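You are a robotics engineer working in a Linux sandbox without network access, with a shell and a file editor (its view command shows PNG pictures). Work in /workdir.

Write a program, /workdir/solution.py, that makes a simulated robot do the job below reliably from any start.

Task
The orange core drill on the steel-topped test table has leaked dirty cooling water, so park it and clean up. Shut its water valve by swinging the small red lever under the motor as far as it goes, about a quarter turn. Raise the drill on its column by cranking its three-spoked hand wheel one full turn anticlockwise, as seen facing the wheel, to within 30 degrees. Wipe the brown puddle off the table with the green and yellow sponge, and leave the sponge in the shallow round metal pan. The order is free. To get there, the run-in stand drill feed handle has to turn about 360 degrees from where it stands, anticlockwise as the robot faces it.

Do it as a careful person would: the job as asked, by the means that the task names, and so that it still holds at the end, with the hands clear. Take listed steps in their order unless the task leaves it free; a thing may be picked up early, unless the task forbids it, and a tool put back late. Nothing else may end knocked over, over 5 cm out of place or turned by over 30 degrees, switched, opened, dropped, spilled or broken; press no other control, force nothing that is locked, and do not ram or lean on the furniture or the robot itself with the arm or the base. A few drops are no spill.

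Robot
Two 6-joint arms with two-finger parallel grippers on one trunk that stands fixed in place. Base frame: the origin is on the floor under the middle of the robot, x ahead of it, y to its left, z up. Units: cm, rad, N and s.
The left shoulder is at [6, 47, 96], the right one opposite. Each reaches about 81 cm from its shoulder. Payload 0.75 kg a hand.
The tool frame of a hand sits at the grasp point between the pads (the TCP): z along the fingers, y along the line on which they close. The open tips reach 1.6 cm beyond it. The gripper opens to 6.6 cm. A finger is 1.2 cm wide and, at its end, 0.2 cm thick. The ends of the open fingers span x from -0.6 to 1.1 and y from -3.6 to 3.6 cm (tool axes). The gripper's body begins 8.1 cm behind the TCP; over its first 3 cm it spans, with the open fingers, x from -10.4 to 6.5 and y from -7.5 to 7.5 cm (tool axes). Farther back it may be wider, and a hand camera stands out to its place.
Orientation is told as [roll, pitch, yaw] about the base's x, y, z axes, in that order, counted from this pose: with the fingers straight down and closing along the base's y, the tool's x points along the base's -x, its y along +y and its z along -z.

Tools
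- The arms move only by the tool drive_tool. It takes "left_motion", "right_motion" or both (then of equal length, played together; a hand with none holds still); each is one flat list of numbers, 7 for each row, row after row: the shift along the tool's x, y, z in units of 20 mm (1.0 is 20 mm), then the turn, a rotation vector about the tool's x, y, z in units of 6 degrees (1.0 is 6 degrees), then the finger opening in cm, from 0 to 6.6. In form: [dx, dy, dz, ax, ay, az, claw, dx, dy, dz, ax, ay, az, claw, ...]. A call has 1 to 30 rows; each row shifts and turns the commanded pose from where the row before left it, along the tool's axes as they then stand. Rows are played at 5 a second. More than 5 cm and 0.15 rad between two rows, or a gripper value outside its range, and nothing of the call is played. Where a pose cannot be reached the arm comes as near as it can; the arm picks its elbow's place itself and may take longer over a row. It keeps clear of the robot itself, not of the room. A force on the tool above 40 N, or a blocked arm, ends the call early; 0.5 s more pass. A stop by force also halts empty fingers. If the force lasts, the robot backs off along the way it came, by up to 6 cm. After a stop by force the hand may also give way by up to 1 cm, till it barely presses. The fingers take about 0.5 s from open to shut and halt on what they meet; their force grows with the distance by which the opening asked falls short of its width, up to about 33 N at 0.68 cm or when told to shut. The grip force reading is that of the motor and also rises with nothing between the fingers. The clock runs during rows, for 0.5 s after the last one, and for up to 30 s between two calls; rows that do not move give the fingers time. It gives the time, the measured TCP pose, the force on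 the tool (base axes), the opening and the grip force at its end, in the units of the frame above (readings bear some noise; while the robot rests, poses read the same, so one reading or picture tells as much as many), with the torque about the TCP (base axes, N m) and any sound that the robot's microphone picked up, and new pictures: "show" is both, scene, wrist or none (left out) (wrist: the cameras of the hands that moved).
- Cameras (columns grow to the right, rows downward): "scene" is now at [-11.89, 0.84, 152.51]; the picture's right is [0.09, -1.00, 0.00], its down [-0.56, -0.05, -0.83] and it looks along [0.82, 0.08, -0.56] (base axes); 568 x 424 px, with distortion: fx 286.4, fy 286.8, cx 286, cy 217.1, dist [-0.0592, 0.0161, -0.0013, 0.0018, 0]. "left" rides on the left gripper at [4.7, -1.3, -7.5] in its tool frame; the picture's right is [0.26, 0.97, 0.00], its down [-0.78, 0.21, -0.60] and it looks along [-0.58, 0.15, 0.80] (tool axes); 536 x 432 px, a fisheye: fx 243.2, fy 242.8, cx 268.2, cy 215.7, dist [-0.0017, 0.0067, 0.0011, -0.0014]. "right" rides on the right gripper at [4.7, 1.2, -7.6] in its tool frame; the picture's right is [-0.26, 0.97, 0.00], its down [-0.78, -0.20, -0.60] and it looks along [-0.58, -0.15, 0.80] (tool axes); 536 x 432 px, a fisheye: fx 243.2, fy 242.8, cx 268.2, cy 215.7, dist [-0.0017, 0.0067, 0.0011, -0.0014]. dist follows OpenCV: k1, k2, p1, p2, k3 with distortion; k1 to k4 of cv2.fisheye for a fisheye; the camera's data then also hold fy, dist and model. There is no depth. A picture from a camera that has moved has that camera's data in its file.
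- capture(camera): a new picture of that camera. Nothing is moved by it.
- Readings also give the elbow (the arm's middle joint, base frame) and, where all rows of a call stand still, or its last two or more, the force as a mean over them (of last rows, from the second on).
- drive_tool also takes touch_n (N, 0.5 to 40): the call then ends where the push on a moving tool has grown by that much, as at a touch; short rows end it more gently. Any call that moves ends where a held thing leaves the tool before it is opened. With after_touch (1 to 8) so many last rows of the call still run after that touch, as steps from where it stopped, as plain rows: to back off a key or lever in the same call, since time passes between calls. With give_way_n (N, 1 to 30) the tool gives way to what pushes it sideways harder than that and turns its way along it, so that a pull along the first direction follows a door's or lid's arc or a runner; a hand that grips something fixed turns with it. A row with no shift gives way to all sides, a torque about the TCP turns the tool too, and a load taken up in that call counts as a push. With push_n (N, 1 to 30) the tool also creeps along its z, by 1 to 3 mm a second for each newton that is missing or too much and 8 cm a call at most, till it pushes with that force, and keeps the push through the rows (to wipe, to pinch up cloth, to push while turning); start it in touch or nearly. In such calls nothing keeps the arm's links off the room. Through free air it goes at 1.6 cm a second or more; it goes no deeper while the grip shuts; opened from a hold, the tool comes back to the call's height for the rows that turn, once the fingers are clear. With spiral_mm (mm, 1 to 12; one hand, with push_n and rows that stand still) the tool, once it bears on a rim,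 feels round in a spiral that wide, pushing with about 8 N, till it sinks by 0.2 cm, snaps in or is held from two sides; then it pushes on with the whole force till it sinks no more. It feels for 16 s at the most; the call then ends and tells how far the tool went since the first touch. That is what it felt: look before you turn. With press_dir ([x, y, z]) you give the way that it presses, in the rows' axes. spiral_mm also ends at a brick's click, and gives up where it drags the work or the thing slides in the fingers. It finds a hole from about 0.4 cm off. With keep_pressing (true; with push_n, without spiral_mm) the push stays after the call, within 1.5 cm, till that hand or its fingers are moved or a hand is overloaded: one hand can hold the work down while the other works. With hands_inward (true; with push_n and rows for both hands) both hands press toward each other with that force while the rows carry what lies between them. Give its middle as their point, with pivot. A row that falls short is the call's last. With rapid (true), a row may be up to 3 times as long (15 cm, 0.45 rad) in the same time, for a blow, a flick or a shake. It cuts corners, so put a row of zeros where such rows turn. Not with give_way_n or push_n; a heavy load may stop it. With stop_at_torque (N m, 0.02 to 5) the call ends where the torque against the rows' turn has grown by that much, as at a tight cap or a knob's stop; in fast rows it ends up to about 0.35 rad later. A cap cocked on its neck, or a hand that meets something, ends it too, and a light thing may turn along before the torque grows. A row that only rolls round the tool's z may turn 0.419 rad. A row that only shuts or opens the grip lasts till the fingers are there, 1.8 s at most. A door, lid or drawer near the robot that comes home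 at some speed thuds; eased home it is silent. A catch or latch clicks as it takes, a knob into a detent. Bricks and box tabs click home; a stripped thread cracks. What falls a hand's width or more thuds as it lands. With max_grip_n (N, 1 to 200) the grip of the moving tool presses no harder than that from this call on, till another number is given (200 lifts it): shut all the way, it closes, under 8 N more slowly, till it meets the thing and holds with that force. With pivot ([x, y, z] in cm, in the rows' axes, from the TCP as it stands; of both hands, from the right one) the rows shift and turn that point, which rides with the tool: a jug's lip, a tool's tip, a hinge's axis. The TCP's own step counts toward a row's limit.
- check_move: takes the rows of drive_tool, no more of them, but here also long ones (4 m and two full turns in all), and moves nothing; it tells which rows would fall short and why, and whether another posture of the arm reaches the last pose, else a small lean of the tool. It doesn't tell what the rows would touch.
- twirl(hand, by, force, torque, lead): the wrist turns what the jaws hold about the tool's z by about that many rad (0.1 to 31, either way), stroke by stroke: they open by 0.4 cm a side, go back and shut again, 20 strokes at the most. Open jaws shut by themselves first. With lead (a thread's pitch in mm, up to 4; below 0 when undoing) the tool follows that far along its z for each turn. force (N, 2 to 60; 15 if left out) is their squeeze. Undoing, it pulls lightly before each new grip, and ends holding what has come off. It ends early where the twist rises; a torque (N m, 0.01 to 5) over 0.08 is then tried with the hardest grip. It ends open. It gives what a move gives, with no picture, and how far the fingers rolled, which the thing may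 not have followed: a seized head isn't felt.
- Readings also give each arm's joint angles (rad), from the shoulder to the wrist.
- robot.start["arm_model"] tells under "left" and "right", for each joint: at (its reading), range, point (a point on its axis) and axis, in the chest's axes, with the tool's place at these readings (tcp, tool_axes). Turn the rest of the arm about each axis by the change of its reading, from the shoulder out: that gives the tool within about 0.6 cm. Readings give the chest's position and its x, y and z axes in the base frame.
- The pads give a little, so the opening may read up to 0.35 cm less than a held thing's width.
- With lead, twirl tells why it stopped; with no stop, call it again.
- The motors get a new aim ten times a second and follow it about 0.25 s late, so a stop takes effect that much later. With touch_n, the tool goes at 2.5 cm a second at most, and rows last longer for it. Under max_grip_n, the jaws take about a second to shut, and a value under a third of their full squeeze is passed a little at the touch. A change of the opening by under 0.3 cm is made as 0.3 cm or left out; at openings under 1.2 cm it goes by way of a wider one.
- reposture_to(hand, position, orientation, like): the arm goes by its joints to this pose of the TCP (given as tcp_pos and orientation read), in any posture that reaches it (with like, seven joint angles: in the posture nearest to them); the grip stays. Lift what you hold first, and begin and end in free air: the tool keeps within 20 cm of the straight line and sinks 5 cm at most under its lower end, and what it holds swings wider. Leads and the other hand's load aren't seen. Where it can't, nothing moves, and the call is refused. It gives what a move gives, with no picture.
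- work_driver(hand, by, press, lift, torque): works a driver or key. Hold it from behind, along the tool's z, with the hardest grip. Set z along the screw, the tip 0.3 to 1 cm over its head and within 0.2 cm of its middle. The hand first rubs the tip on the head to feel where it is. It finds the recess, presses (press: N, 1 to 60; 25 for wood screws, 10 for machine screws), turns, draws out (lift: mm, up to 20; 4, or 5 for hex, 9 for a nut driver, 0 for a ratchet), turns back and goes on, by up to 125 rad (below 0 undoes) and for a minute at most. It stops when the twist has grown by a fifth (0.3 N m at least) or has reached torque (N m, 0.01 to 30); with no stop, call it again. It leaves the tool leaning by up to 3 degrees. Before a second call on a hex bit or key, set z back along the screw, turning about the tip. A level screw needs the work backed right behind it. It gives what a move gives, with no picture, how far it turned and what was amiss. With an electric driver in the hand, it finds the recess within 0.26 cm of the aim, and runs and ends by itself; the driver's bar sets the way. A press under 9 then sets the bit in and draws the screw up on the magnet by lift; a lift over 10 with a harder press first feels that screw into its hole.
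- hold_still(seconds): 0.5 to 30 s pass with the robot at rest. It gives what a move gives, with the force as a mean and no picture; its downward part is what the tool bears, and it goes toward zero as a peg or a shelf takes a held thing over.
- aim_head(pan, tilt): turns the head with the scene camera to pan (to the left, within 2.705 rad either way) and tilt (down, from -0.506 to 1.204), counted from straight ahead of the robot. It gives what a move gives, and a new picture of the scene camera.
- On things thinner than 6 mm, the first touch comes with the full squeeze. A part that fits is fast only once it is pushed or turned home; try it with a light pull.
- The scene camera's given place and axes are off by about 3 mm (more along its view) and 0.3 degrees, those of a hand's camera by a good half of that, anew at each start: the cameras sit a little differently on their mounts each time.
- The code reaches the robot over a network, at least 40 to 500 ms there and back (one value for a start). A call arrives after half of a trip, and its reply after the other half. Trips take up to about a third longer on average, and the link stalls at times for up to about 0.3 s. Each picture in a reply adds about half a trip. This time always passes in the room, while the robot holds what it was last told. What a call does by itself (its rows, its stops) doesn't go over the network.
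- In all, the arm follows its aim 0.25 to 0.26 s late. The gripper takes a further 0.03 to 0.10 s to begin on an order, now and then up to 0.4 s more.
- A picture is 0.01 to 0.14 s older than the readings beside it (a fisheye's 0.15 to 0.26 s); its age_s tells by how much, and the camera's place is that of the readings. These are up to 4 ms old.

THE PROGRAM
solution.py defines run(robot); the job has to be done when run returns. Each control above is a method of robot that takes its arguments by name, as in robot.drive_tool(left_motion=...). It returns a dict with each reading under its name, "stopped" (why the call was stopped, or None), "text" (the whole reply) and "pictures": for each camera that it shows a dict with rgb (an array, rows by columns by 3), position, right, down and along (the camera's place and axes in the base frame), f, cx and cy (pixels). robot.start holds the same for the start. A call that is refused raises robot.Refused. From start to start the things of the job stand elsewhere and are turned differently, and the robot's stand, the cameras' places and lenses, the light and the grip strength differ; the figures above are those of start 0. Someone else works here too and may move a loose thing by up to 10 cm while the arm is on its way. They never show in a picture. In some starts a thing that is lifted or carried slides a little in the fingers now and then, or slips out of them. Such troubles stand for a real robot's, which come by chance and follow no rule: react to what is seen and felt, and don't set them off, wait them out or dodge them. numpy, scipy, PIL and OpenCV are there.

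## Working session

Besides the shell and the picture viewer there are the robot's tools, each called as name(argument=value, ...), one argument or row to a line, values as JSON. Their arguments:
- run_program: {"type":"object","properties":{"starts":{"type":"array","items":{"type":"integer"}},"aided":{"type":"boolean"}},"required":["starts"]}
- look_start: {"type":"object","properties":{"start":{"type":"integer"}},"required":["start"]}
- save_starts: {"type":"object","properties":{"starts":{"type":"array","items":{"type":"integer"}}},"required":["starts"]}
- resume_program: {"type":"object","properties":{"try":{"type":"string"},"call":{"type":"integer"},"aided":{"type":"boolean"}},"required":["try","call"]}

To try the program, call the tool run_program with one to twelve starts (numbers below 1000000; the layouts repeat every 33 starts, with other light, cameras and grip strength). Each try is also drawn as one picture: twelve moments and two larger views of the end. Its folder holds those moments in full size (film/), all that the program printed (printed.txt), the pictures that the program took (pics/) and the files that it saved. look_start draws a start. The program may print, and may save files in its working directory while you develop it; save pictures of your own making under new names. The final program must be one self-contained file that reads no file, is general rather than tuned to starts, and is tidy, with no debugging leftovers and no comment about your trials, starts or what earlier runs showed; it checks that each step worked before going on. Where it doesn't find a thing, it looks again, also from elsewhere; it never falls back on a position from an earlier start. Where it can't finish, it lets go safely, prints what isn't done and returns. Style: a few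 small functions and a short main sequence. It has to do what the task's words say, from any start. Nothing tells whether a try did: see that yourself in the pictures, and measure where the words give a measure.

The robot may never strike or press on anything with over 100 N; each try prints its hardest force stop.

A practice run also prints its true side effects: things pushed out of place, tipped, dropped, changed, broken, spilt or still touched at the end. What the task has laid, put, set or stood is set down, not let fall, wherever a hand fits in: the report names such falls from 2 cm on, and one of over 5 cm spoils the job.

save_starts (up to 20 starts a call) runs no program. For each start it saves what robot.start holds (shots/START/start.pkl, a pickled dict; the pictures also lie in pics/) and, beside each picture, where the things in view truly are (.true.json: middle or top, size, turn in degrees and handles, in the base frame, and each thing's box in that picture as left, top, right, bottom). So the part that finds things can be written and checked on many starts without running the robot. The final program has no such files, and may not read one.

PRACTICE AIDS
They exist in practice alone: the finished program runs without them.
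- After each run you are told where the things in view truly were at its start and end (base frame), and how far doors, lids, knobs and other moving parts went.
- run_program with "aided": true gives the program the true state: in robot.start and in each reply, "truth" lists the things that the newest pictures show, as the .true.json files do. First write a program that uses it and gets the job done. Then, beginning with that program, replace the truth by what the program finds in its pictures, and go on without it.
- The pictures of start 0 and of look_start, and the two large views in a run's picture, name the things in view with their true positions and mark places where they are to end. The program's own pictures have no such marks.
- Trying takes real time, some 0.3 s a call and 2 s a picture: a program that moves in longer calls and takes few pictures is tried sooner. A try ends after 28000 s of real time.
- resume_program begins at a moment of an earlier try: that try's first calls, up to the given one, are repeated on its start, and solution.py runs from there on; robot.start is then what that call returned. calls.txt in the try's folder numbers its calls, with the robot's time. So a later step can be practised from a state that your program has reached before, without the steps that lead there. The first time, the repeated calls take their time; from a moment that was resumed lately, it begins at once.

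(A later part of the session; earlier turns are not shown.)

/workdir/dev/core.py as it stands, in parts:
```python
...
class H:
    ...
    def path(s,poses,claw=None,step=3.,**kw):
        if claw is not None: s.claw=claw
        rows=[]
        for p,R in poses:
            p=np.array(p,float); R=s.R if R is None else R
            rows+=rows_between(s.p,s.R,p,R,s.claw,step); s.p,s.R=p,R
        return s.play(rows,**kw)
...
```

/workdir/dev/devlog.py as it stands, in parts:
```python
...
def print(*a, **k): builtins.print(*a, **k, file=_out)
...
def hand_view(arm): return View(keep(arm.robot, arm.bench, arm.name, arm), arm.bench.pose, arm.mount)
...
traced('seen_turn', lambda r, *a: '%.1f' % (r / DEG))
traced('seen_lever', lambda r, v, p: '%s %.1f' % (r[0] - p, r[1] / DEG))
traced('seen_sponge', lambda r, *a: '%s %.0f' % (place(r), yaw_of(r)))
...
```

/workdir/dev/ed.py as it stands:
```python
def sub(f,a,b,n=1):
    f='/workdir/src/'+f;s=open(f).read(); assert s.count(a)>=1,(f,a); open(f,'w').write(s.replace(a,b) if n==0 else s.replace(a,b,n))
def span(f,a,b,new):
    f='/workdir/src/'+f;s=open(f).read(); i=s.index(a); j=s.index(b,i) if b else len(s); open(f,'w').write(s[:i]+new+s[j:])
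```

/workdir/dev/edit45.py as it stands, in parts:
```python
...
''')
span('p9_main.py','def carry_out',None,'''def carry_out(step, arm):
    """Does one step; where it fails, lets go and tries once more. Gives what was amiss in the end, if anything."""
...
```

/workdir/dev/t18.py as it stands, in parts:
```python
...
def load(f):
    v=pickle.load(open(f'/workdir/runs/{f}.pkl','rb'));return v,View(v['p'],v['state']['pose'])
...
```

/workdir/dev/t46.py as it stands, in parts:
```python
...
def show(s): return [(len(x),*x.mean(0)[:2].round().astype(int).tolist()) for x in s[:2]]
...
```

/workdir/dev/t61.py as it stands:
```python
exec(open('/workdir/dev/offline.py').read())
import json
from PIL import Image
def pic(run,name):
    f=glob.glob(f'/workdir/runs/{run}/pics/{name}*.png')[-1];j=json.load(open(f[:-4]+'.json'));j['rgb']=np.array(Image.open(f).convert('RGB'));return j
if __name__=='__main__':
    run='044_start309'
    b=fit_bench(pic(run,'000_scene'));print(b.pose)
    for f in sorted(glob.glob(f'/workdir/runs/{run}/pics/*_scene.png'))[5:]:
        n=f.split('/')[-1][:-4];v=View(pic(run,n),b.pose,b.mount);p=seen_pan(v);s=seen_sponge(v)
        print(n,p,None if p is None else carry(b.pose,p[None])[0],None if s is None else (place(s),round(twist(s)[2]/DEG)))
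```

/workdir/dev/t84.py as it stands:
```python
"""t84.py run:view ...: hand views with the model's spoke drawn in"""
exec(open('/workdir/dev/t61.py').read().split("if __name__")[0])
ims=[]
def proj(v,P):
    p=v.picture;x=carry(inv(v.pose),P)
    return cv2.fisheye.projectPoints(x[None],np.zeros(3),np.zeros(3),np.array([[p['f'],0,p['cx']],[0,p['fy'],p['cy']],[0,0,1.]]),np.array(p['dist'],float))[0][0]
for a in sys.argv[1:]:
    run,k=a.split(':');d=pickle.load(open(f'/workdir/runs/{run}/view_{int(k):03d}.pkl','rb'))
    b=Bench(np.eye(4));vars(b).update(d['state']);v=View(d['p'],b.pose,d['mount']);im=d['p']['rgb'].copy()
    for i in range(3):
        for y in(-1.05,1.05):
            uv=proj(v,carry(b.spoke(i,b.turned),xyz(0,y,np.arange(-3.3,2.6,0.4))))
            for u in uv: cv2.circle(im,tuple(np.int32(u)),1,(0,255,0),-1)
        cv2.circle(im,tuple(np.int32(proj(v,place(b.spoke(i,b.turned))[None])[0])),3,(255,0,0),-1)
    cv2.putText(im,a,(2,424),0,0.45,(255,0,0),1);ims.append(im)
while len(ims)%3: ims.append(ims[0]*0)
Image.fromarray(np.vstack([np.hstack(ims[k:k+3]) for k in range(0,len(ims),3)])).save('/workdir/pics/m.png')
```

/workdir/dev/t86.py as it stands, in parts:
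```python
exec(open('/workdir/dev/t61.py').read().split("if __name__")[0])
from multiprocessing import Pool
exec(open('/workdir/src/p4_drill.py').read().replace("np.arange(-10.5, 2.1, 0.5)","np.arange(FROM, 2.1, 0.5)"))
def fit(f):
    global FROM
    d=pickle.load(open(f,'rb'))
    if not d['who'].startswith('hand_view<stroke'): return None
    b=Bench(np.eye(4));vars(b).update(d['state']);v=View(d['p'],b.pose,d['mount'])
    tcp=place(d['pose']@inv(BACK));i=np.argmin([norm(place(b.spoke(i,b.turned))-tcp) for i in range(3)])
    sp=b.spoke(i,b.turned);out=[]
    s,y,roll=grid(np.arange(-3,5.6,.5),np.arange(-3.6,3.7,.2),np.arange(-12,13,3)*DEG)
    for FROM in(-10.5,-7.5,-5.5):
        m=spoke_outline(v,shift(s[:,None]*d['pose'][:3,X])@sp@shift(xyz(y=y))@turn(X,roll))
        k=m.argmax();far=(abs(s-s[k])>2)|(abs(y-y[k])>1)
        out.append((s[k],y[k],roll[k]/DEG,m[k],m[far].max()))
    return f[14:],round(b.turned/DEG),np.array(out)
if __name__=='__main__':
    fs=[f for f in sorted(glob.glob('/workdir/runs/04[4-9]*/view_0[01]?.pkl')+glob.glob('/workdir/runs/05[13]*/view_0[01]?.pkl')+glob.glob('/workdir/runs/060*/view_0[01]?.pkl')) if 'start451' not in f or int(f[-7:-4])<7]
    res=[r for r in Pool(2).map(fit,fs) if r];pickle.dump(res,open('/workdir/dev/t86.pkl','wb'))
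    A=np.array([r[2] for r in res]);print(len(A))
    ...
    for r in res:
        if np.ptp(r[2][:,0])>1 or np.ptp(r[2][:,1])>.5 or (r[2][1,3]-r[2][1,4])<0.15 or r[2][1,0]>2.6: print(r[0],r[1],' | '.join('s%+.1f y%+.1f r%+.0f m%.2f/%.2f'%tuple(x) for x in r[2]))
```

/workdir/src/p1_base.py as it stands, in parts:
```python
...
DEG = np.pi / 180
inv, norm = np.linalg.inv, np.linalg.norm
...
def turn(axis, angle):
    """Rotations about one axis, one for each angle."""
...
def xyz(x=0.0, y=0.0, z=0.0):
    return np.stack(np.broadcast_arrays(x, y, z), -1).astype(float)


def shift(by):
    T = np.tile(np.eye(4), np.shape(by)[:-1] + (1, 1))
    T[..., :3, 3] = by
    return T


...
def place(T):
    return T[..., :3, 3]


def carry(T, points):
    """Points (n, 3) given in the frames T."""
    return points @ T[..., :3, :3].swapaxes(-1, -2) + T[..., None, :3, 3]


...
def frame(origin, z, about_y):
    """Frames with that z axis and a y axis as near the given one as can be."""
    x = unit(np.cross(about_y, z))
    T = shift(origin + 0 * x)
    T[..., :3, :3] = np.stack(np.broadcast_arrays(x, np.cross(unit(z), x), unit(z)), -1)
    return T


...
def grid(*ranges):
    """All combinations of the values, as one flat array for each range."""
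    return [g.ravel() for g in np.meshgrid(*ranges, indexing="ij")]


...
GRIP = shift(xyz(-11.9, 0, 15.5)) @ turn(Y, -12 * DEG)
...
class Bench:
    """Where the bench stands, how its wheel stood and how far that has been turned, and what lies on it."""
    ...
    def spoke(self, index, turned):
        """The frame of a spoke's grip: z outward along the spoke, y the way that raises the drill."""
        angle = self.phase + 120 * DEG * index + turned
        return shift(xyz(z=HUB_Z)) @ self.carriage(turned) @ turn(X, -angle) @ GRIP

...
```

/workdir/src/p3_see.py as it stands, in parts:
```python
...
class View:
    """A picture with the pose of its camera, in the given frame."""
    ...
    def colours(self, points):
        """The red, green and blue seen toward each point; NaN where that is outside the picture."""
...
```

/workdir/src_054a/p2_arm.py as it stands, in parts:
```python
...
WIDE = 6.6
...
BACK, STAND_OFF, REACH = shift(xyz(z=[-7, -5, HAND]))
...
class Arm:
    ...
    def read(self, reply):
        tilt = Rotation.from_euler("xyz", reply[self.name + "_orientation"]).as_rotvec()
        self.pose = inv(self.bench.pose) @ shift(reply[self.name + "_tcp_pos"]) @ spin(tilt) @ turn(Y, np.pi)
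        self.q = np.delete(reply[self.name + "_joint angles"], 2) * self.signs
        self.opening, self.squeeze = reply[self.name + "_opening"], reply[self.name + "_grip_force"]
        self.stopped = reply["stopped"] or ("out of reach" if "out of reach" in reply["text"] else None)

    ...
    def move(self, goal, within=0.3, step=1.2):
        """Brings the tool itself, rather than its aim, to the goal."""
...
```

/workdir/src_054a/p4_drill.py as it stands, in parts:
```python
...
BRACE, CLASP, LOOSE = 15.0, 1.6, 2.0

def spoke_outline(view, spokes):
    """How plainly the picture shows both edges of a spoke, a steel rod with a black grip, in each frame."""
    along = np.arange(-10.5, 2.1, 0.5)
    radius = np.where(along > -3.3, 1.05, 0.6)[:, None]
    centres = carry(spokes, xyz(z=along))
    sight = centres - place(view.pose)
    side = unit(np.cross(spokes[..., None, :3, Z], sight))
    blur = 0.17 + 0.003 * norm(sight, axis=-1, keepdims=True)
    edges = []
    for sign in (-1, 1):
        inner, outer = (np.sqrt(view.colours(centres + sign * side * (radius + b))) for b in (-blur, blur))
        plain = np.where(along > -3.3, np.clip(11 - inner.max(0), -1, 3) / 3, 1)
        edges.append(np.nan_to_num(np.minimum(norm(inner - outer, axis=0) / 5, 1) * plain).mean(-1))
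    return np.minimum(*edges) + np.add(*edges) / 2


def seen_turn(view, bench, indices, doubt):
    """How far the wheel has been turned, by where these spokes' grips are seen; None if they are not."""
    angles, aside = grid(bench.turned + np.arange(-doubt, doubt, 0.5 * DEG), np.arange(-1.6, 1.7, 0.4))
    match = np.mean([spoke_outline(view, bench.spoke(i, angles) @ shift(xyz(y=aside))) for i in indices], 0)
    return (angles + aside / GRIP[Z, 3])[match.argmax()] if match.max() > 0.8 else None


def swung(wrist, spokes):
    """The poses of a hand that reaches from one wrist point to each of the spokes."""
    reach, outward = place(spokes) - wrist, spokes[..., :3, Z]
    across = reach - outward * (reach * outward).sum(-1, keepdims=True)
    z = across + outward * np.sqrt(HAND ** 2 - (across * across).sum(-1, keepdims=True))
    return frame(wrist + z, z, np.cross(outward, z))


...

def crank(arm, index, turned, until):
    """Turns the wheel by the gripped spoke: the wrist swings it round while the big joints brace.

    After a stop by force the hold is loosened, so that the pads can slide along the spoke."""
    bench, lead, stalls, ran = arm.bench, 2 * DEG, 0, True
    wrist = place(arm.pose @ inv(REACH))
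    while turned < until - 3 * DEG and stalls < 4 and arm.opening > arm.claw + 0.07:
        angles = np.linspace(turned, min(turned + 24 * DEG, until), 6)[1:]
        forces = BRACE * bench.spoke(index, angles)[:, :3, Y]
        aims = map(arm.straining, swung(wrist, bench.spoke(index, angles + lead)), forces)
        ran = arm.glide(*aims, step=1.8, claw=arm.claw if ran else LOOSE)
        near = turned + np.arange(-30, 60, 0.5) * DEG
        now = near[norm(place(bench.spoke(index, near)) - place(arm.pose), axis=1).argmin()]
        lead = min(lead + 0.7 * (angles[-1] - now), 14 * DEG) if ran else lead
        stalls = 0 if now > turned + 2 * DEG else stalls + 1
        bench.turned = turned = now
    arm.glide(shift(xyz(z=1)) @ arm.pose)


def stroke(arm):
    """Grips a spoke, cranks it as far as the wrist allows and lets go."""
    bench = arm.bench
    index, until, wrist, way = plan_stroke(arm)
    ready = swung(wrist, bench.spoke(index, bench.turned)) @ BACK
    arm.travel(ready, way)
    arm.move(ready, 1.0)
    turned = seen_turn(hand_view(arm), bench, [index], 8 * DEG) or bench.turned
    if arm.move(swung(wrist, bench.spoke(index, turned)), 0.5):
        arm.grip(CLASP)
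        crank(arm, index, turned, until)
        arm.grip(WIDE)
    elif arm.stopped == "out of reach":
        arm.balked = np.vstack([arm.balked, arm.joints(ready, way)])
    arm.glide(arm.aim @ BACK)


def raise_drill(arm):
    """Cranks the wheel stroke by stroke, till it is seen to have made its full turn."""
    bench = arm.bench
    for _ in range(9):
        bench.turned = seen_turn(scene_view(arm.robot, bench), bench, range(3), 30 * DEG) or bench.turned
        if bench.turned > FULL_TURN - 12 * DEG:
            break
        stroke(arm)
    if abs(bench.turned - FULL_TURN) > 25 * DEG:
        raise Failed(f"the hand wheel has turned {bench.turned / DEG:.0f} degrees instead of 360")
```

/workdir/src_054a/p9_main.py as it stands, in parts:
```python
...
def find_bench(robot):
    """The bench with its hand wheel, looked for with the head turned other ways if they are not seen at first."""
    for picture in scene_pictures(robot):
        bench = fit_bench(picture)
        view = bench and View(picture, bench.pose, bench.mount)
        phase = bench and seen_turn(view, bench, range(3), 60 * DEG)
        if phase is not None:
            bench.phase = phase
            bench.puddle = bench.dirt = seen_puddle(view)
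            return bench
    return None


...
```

View /workdir/pics/m.png

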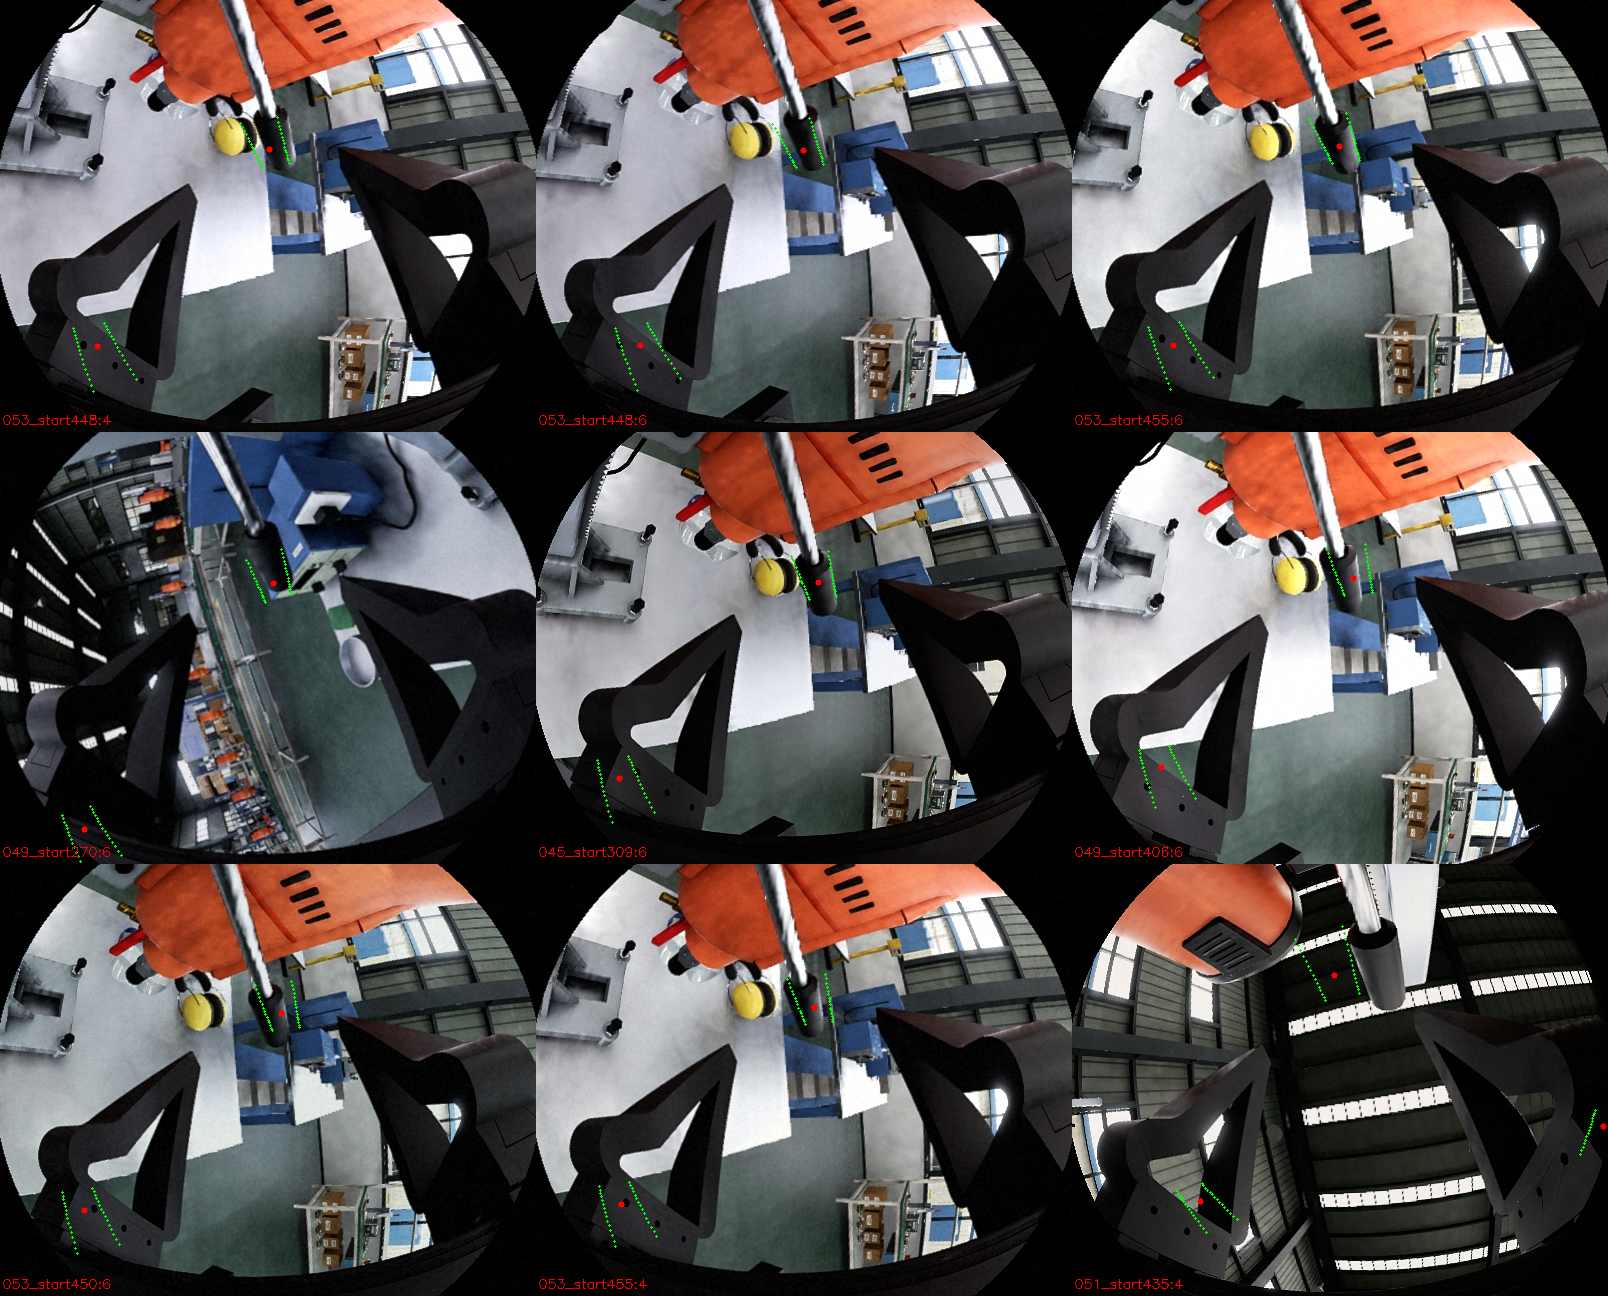

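```bash
cd /workdir; cat > dev/t87.py <<'E'
exec(open('/workdir/dev/t61.py').read().split("if __name__")[0])
from multiprocessing import Pool
exec(open('/workdir/src/p4_drill.py').read().replace("np.arange(-10.5, 2.1, 0.5)","np.arange(FROM, 2.1, 0.5)"))
def fit(f):
    global FROM
    d=pickle.load(open(f,'rb'))
    if not d['who'].startswith('hand_view<stroke'): return None
    b=Bench(np.eye(4));vars(b).update(d['state']);v=View(d['p'],b.pose,d['mount'])
    tcp=place(d['pose']@inv(BACK));i=np.argmin([norm(place(b.spoke(i,b.turned))-tcp) for i in range(3)])
    sp=b.spoke(i,b.turned);out=[]
    s,y,roll=grid(np.arange(-3,5.6,.5),np.arange(-3.6,3.7,.2),np.arange(-9,10,3)*DEG)
    S=shift(s[:,None]*d['pose'][:3,X])@sp@shift(xyz(y=y))@turn(X,roll)
    rod,grip=(np.sqrt(v.colours(carry(S,xyz(z=np.arange(a,b_,.4))))) for a,b_ in((-5.8,-3.7),(-2.8,0)))
    step=np.nan_to_num(rod.min(0).mean(-1)-grip.max(0).mean(-1))
    for FROM,w in((-5.5,0),(-5.5,1/8),(-7,1/8),(-5.5,1/4)):
        m=spoke_outline(v,S)+w*step
        k=m.argmax();far=(abs(s-s[k])>2)|(abs(y-y[k])>1)
        out.append((s[k],y[k],roll[k]/DEG,m[k],m[far].max()))
    return f[14:],round(b.turned/DEG),np.array(out)
if __name__=='__main__':
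    fs=[f for f in sorted(glob.glob('/workdir/runs/0[34]*/view_0[01]?.pkl')+glob.glob('/workdir/runs/05[13]*/view_0[01]?.pkl')+glob.glob('/workdir/runs/060*/view_0[01]?.pkl')) if ('start451' not in f or int(f[-7:-4])<7) and f[14:17]>='036']
    res=[r for r in Pool(2).map(fit,fs) if r];pickle.dump(res,open('/workdir/dev/t86.pkl','wb'))
    A=np.array([r[2] for r in res]);print(len(A))
    for k in range(4): print('best',np.percentile(A[:,k,3],[0,5,50]).round(2).tolist(),'margin',np.percentile(A[:,k,3]-A[:,k,4],[0,5,25,50]).round(2).tolist(),'second',np.percentile(A[:,k,4],[50,95,100]).round(2).tolist(),'roll',np.percentile(A[:,k,2],[0,5,50,95,100]),'s',np.percentile(A[:,k,0],[0,5,50,95,100]),'y',np.percentile(A[:,k,1],[0,5,50,95,100]))
    for r in res:
        if np.ptp(r[2][:,0])>1 or np.ptp(r[2][:,1])>.5 or (r[2][1,3]-r[2][1,4])<0.25: print(r[0][:-4].replace('/view_0',':'),r[1],' | '.join('s%+.1f y%+.1f r%+.0f m%.2f/%.2f'%tuple(x) for x in r[2]))
E
time python3 dev/t87.py
```

```text
209
best [1.09, 1.4, 1.74] margin [0.0, 0.1, 0.41, 0.59] second [1.14, 1.45, 1.67] roll [-9. -6.  0.  6.  9.] s [-1.5 -1.   0.5  3.   5. ] y [-3.  -1.2  0.   2.   3.2]
best [2.03, 2.42, 2.77] margin [0.0, 0.36, 0.77, 0.97] second [1.82, 2.22, 2.69] roll [-9.  -7.8  3.   9.   9. ] s [-1.5 -1.   0.5  2.8  4. ] y [-3.2 -1.2  0.   2.   3.2]
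best [1.87, 2.27, 2.71] margin [0.01, 0.28, 0.62, 0.82] second [1.9, 2.29, 2.69] roll [-9.  -7.8  3.   9.   9. ] s [-2.  -1.   0.5  2.8  5.5] y [-3.2 -1.2  0.   2.   3.2]
best [2.73, 3.45, 4.09] margin [0.01, 0.35, 0.88, 1.25] second [2.87, 3.44, 3.92] roll [-9. -9.  3.  9.  9.] s [-2.  -1.   0.5  2.8  5.5] y [-3.2 -1.2  0.   1.8  3.2]
036_start34:02 1 s+3.5 y-0.2 r+3 m1.57/0.98 | s+2.5 y+0.0 r+0 m2.60/1.58 | s+2.5 y+0.0 r+0 m2.67/1.75 | s+2.0 y-0.2 r+6 m4.00/2.71
036_start39:06 225 s+2.5 y-0.2 r-3 m1.98/1.34 | s+2.5 y-0.2 r+0 m2.43/2.30 | s+5.5 y-1.2 r+6 m2.25/2.22 | s+5.5 y-1.2 r+6 m3.78/3.09
037_start171:04 27 s+1.0 y+1.4 r-6 m1.14/1.06 | s-0.5 y-0.4 r-3 m2.41/2.10 | s-0.5 y-0.6 r-9 m2.34/2.10 | s-0.5 y-0.4 r-3 m4.07/3.42
037_start219:06 248 s-1.0 y-2.0 r+9 m1.53/1.39 | s+0.0 y-1.2 r+9 m2.64/1.84 | s+0.5 y-1.2 r+9 m2.67/1.95 | s+0.0 y-1.2 r+9 m4.11/2.74
041_start105:03 0 s+1.5 y+1.0 r-6 m1.72/0.97 | s+1.5 y+0.8 r-3 m2.86/1.61 | s+1.0 y+0.8 r+0 m2.76/1.63 | s+1.5 y+0.4 r+3 m4.23/3.28
041_start105:17 0 s+3.0 y+1.2 r-3 m1.65/1.00 | s+2.0 y+1.4 r-3 m2.74/1.99 | s+2.0 y+1.4 r-3 m2.68/1.93 | s+1.5 y+1.4 r+0 m4.02/3.07
041_start53:06 250 s+0.0 y+0.8 r-6 m1.40/1.35 | s+1.0 y-1.0 r+6 m2.60/1.99 | s+1.0 y-1.0 r+6 m2.64/2.08 | s+0.5 y-1.2 r+9 m3.94/3.00
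041_start86:06 251 s+0.0 y+0.6 r+0 m1.47/1.45 | s+0.0 y-1.0 r+9 m2.64/1.98 | s-0.5 y-1.0 r+9 m2.58/2.04 | s-0.5 y-1.0 r+9 m4.02/2.89
043_start105:06 237 s+0.0 y-0.4 r+6 m1.56/1.22 | s+1.0 y+1.2 r-9 m2.04/2.04 | s+2.0 y-0.2 r+6 m2.05/1.99 | s+1.0 y+1.2 r-9 m3.17/3.02
043_start138:06 238 s+0.5 y-0.2 r+3 m1.61/1.36 | s+0.5 y+1.2 r-9 m2.27/2.17 | s-0.5 y+1.4 r-9 m2.20/2.20 | s+0.5 y+1.2 r-9 m3.44/3.24
043_start53:04 129 s-1.0 y-0.2 r+0 m1.50/1.44 | s+0.0 y-1.0 r+9 m2.92/2.14 | s+0.0 y-1.0 r+9 m2.89/2.28 | s+0.0 y-1.0 r+9 m4.51/3.29
043_start53:06 251 s+0.0 y+0.4 r+6 m1.44/1.44 | s+0.0 y-1.0 r+9 m2.68/2.07 | s+0.5 y-1.0 r+9 m2.67/2.16 | s+0.0 y-1.0 r+9 m4.30/2.96
043_start72:06 239 s+2.0 y+0.4 r+0 m1.46/1.05 | s+1.5 y+0.4 r-3 m2.18/1.99 | s+1.5 y+0.4 r-3 m2.15/2.06 | s+2.0 y+0.4 r-6 m3.27/3.11
045_start309:06 243 s+1.0 y-1.2 r+3 m1.71/1.67 | s-0.5 y-0.4 r-9 m2.91/2.00 | s-0.5 y-0.4 r-9 m2.82/2.15 | s-0.5 y-0.4 r-9 m4.36/3.16
049_start270:06 238 s+0.0 y-1.4 r+6 m1.39/1.34 | s+3.5 y+0.2 r-9 m2.03/1.86 | s+1.5 y+0.4 r-9 m1.99/1.97 | s+5.0 y+0.0 r-9 m3.10/3.09
049_start400:06 230 s-0.5 y+0.0 r+0 m1.97/1.37 | s-1.0 y+0.2 r+0 m2.57/1.98 | s-1.5 y+0.2 r+0 m2.56/2.02 | s+0.5 y-0.2 r+3 m3.49/2.69
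049_start403:02 0 s+3.0 y-0.2 r+0 m1.44/1.19 | s+1.5 y+0.0 r+0 m2.63/1.56 | s+1.5 y+0.0 r+0 m2.69/1.72 | s+1.5 y+0.0 r+3 m3.91/2.39
049_start406:02 0 s+1.0 y-0.4 r+3 m1.47/0.96 | s+0.0 y-0.6 r+9 m2.48/1.73 | s+0.0 y-0.6 r+6 m2.52/1.93 | s-0.5 y-0.6 r+9 m3.77/2.89
049_start406:06 244 s+1.0 y-2.0 r+6 m1.64/1.36 | s-0.5 y-1.0 r-9 m2.68/1.64 | s+0.0 y-1.0 r+6 m2.67/1.81 | s-0.5 y-1.0 r-9 m4.24/2.58
051_start435:06 238 s-1.0 y+1.4 r-3 m1.65/1.37 | s-0.5 y+1.4 r-9 m2.51/2.10 | s-0.5 y+1.4 r-9 m2.45/2.08 | s+1.0 y+1.2 r-9 m3.58/3.03
051_start442:04 120 s+2.5 y-1.4 r+3 m1.83/1.45 | s+2.0 y-1.4 r+6 m2.89/2.69 | s+2.0 y-1.4 r+6 m2.75/2.69 | s+2.0 y-1.4 r+6 m4.23/3.92
053_start448:04 126 s+2.0 y-0.4 r+0 m1.44/1.23 | s+0.5 y+0.0 r+9 m2.63/2.05 | s+0.5 y+0.0 r+9 m2.71/2.17 | s+0.5 y+0.0 r+9 m4.23/3.10
053_start448:06 249 s-1.0 y+0.6 r+6 m1.40/1.35 | s+0.5 y+0.0 r+9 m2.64/1.96 | s+0.5 y+0.0 r+9 m2.57/2.03 | s+0.5 y+0.0 r+9 m4.09/2.93
053_start451:02 0 s+5.0 y+0.6 r-3 m1.43/0.94 | s+3.5 y-0.2 r+9 m2.10/1.92 | s+3.5 y-0.2 r+9 m2.02/1.89 | s+3.5 y+0.0 r+9 m3.17/2.45
053_start451:04 2 s+4.5 y+0.2 r-3 m1.61/0.98 | s+4.0 y-0.6 r+9 m2.63/1.81 | s+4.0 y-0.6 r+9 m2.49/1.75 | s+4.0 y+0.2 r+0 m3.97/2.17
053_start451:06 2 s+5.0 y+0.0 r+0 m1.42/1.00 | s+4.0 y-0.6 r+9 m2.66/1.77 | s+4.0 y-0.6 r+9 m2.52/1.71 | s+4.0 y-0.6 r+9 m4.09/3.02
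053_start453:04 138 s+0.0 y-1.8 r+3 m1.37/1.21 | s-1.5 y-2.0 r+9 m2.43/2.14 | s-1.5 y-2.0 r+9 m2.54/2.17 | s-1.5 y-2.0 r+9 m3.85/3.07
053_start453:06 263 s+0.0 y-3.0 r+0 m1.38/1.10 | s-1.5 y-3.2 r+9 m2.69/2.16 | s-1.5 y-3.2 r+9 m2.71/2.28 | s-1.5 y-3.2 r+9 m4.22/3.30
053_start455:06 252 s+0.0 y+1.2 r+9 m1.34/1.30 | s+0.0 y-0.4 r+9 m2.68/1.85 | s+0.0 y-0.4 r+9 m2.60/1.96 | s+0.0 y-0.4 r+9 m4.25/2.89
060_start451:06 -2 s+4.5 y+1.2 r-6 m1.44/0.88 | s+4.0 y+0.6 r+6 m2.57/2.19 | s+4.0 y+0.8 r+3 m2.47/1.70 | s+4.0 y+0.8 r+3 m4.06/2.65
real	0m24.190s
user	0m34.685s
sys	0m9.346s
```

```bash
cd /workdir; cat > dev/edit57.py <<'E'
import sys;sys.path.insert(0,'/workdir/dev')
from ed import *
sub('p4_drill.py','''def spoke_outline(view, spokes):
    """How plainly the picture shows both edges of a spoke, a steel rod with a black grip, in each frame."""
    along = np.arange(-10.5, 2.1, 0.5)
''','''def spoke_outline(view, spokes, length):
    """How plainly the picture shows both edges of a spoke, a steel rod with a black grip, in each frame."""
    along = np.arange(2 - length, 2.1, 0.5)
''')
span('p4_drill.py','def seen_turn','def swung','''def seen_turn(view, bench, doubt):
    """How far the wheel has been turned, by where its spokes are seen; None if they are not."""
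    angles, aside = grid(bench.turned + np.arange(-doubt, doubt, 0.5 * DEG), np.arange(-1.6, 1.7, 0.4))
    match = np.mean([spoke_outline(view, bench.spoke(i, angles) @ shift(xyz(y=aside)), 12.5) for i in range(3)], 0)
    return (angles + aside / GRIP[Z, 3])[match.argmax()] if match.max() > 0.8 else None


def grip_offset(view, spoke, hand):
    """Where the hand's camera shows a spoke's grip, in the frame where it is expected; zero if it does not show."""
    offsets = xyz(*grid(np.arange(-3, 5.6, 0.5), np.arange(-3.6, 3.7, 0.2))) @ (inv(spoke) @ hand)[:3, :3].T
    spokes = spoke @ shift(offsets)
    rod, grip = (np.sqrt(view.colours(carry(spokes, xyz(z=np.linspace(z, z + 2, 6))))) for z in (-5.8, -2.8))
    match = spoke_outline(view, spokes, 7.5) + np.nan_to_num(rod.min(0) - grip.max(0)).mean(-1) / 8
    return offsets[match.argmax()] * (match.max() > 1.7)


''')
sub('p4_drill.py','def crank(arm, index, turned, until):','def crank(arm, spoke, turned, until):')
sub('p4_drill.py','''        forces = BRACE * bench.spoke(index, angles)[:, :3, Y]
        aims = map(arm.straining, swung(wrist, bench.spoke(index, angles + lead)), forces)''','''        aims = map(arm.straining, swung(wrist, spoke(angles + lead)), BRACE * spoke(angles)[:, :3, Y])''')
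sub('p4_drill.py','norm(place(bench.spoke(index, near)) - place(arm.pose), axis=1)','norm(place(spoke(near)) - place(arm.pose), axis=1)')
span('p4_drill.py','''    turned = seen_turn(hand_view(arm)''','''        arm.grip(WIDE)''','''    offset = grip_offset(hand_view(arm), bench.spoke(index, bench.turned), arm.pose)
    turned = bench.turned + offset[Y] / GRIP[Z, 3]

    def spoke(angles):  # a hand that points amiss misses by less once it is there
        return bench.spoke(index, angles) @ shift(offset * xyz(0.75, 0, 0.75))

    if arm.move(swung(wrist, spoke(turned)), 0.5):
        arm.grip(CLASP)
        crank(arm, spoke, turned, until)
''')
sub('p4_drill.py','bench, range(3), 30 * DEG)','bench, 30 * DEG)')
sub('p9_main.py','bench, range(3), 60 * DEG)','bench, 60 * DEG)')
E
python3 dev/edit57.py; sed -i "s/^traced('seen_lever'/traced('grip_offset', lambda r, *a: r)\ntraced('seen_lever'/" dev/devlog.py; cat > dev/t88.py <<'E'
exec(open('/workdir/dev/t61.py').read().split("if __name__")[0])
from multiprocessing import Pool
exec(open('/workdir/src/p4_drill.py').read().replace("return offsets[match.argmax()] * (match.max() > 1.7)","return offsets,match"))
old={r[0]:r[2] for r in pickle.load(open('/workdir/dev/t86.pkl','rb'))}
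def fit(f):
    d=pickle.load(open('/workdir/runs/'+f,'rb'))
    b=Bench(np.eye(4));vars(b).update(d['state']);v=View(d['p'],b.pose,d['mount'])
    tcp=place(d['pose']@inv(BACK));i=np.argmin([norm(place(b.spoke(i,b.turned))-tcp) for i in range(3)])
    sp=b.spoke(i,b.turned);o,m=grip_offset(v,sp,d['pose']);k=m.argmax()
    s=o@(inv(sp)@d['pose'])[:3,X];y=o[:,1];far=(abs(s-s[k])>2)|(abs(y-y[k])>1)
    return f,s[k],y[k],m[k],m[far].max()
if __name__=='__main__':
    res=Pool(2).map(fit,list(old));A=np.array([r[1:] for r in res])
    print('best',np.percentile(A[:,2],[0,5,50]).round(2).tolist(),'margin',np.percentile(A[:,2]-A[:,3],[0,5,25,50]).round(2).tolist(),'s',np.percentile(A[:,0],[0,5,50,95,100]),'y',np.percentile(A[:,1],[0,5,50,95,100]))
    for r in res:
        o=np.median(old[r[0]],0)
        if abs(r[1]-o[0])>1 or abs(r[2]-o[1])>.7 or r[3]-r[4]<0.25 or r[1]>3: print(r[0][:-4].replace('/view_0',':'),'s%+.1f y%+.1f m%.2f/%.2f'%r[1:],o[:2])
E
python3 dev/t88.py
```

```text
best [1.61, 1.84, 2.36] margin [0.02, 0.24, 0.61, 0.91] s [-2.5 -1.   0.5  2.8  4.5] y [-3.  -1.1  0.1  1.8  2.8]
036_start39:06 s+2.5 y-0.3 m2.40/1.98 [ 4.  -0.7]
036_start43:02 s-1.0 y+0.3 m1.76/1.57 [-1.  -0.6]
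036_start43:04 s-0.5 y-0.2 m2.04/1.80 [-0.5 -1.2]
036_start43:06 s-1.0 y-0.7 m1.85/1.64 [-1.  -1.6]
036_start61:04 s+2.0 y-0.3 m2.56/2.10 [ 1.  -0.1]
037_start171:08 s+1.0 y+1.3 m1.78/1.57 [-0.5  1.6]
037_start193:04 s+2.5 y-0.6 m2.37/1.83 [ 1.5 -0.6]
037_start193:06 s+2.0 y-0.7 m2.32/1.74 [ 1.  -0.8]
037_start203:06 s-0.0 y+0.4 m2.03/1.79 [ 0.8 -0.1]
037_start219:06 s-0.5 y-0.4 m2.15/1.68 [ 0.  -1.2]
041_start53:02 s-0.5 y+0.2 m1.91/1.76 [ 0.  -0.6]
041_start72:02 s-0.5 y-3.0 m1.61/1.59 [0.  2.6]
041_start72:06 s+1.5 y+0.5 m1.86/1.56 [0.  1.6]
043_start105:06 s+2.0 y+0.3 m1.85/1.35 [1.  0.5]
043_start138:06 s+1.5 y+0.3 m2.12/1.45 [0.5 1.2]
043_start53:04 s-0.5 y-0.2 m2.41/1.96 [ 0. -1.]
045_start309:06 s-0.5 y-1.0 m2.31/2.07 [-0.5 -0.4]
049_start309:04 s-0.5 y+0.2 m2.26/1.78 [ 0.  -0.6]
049_start406:06 s-0.5 y-1.5 m2.09/1.89 [-0.2 -1. ]
051_start429:02 s-2.0 y+0.6 m1.93/1.55 [-1.5 -0.2]
051_start429:04 s-2.0 y+0.5 m2.15/1.63 [-1.5 -0.2]
051_start429:06 s-1.5 y-0.1 m2.36/1.94 [-1.5 -0.8]
051_start442:06 s+3.0 y-0.7 m2.67/1.67 [ 2.5 -0.4]
051_start449:04 s-0.0 y-0.4 m2.18/1.49 [ 0.  -1.2]
053_start448:02 s+0.0 y+0.8 m1.84/1.61 [0.5 0.4]
053_start448:06 s-0.0 y+0.8 m2.37/1.79 [0.5 0. ]
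053_start450:06 s-0.5 y-0.4 m2.26/1.72 [-0.5 -1.2]
053_start451:02 s+4.5 y+0.2 m2.24/0.81 [ 3.5 -0.1]
053_start451:04 s+4.0 y-0.1 m2.59/0.99 [ 4.  -0.2]
053_start451:06 s+4.0 y-0.1 m2.36/1.05 [ 4.  -0.6]
053_start453:04 s-1.5 y-1.1 m1.86/1.62 [-1.5 -2. ]
053_start455:04 s-0.5 y-0.2 m2.45/2.39 [ 0. -1.]
053_start455:06 s-0.5 y+0.4 m2.16/1.72 [ 0.  -0.4]
060_start1055:02 s+3.0 y+0.2 m3.18/1.06 [3.  0.4]
060_start451:02 s+4.0 y+0.4 m2.33/0.91 [3.5 0.8]
060_start451:04 s+4.5 y+0.1 m2.85/1.62 [4.  0.6]
060_start451:06 s+4.0 y+0.7 m2.45/1.01 [4.  0.8]
```

```bash
cd /workdir; python3 dev/t84.py 041_start72:2 036_start43:2 037_start171:8 053_start455:4 041_start53:2 053_start453:6
```

```text
(no output)
```

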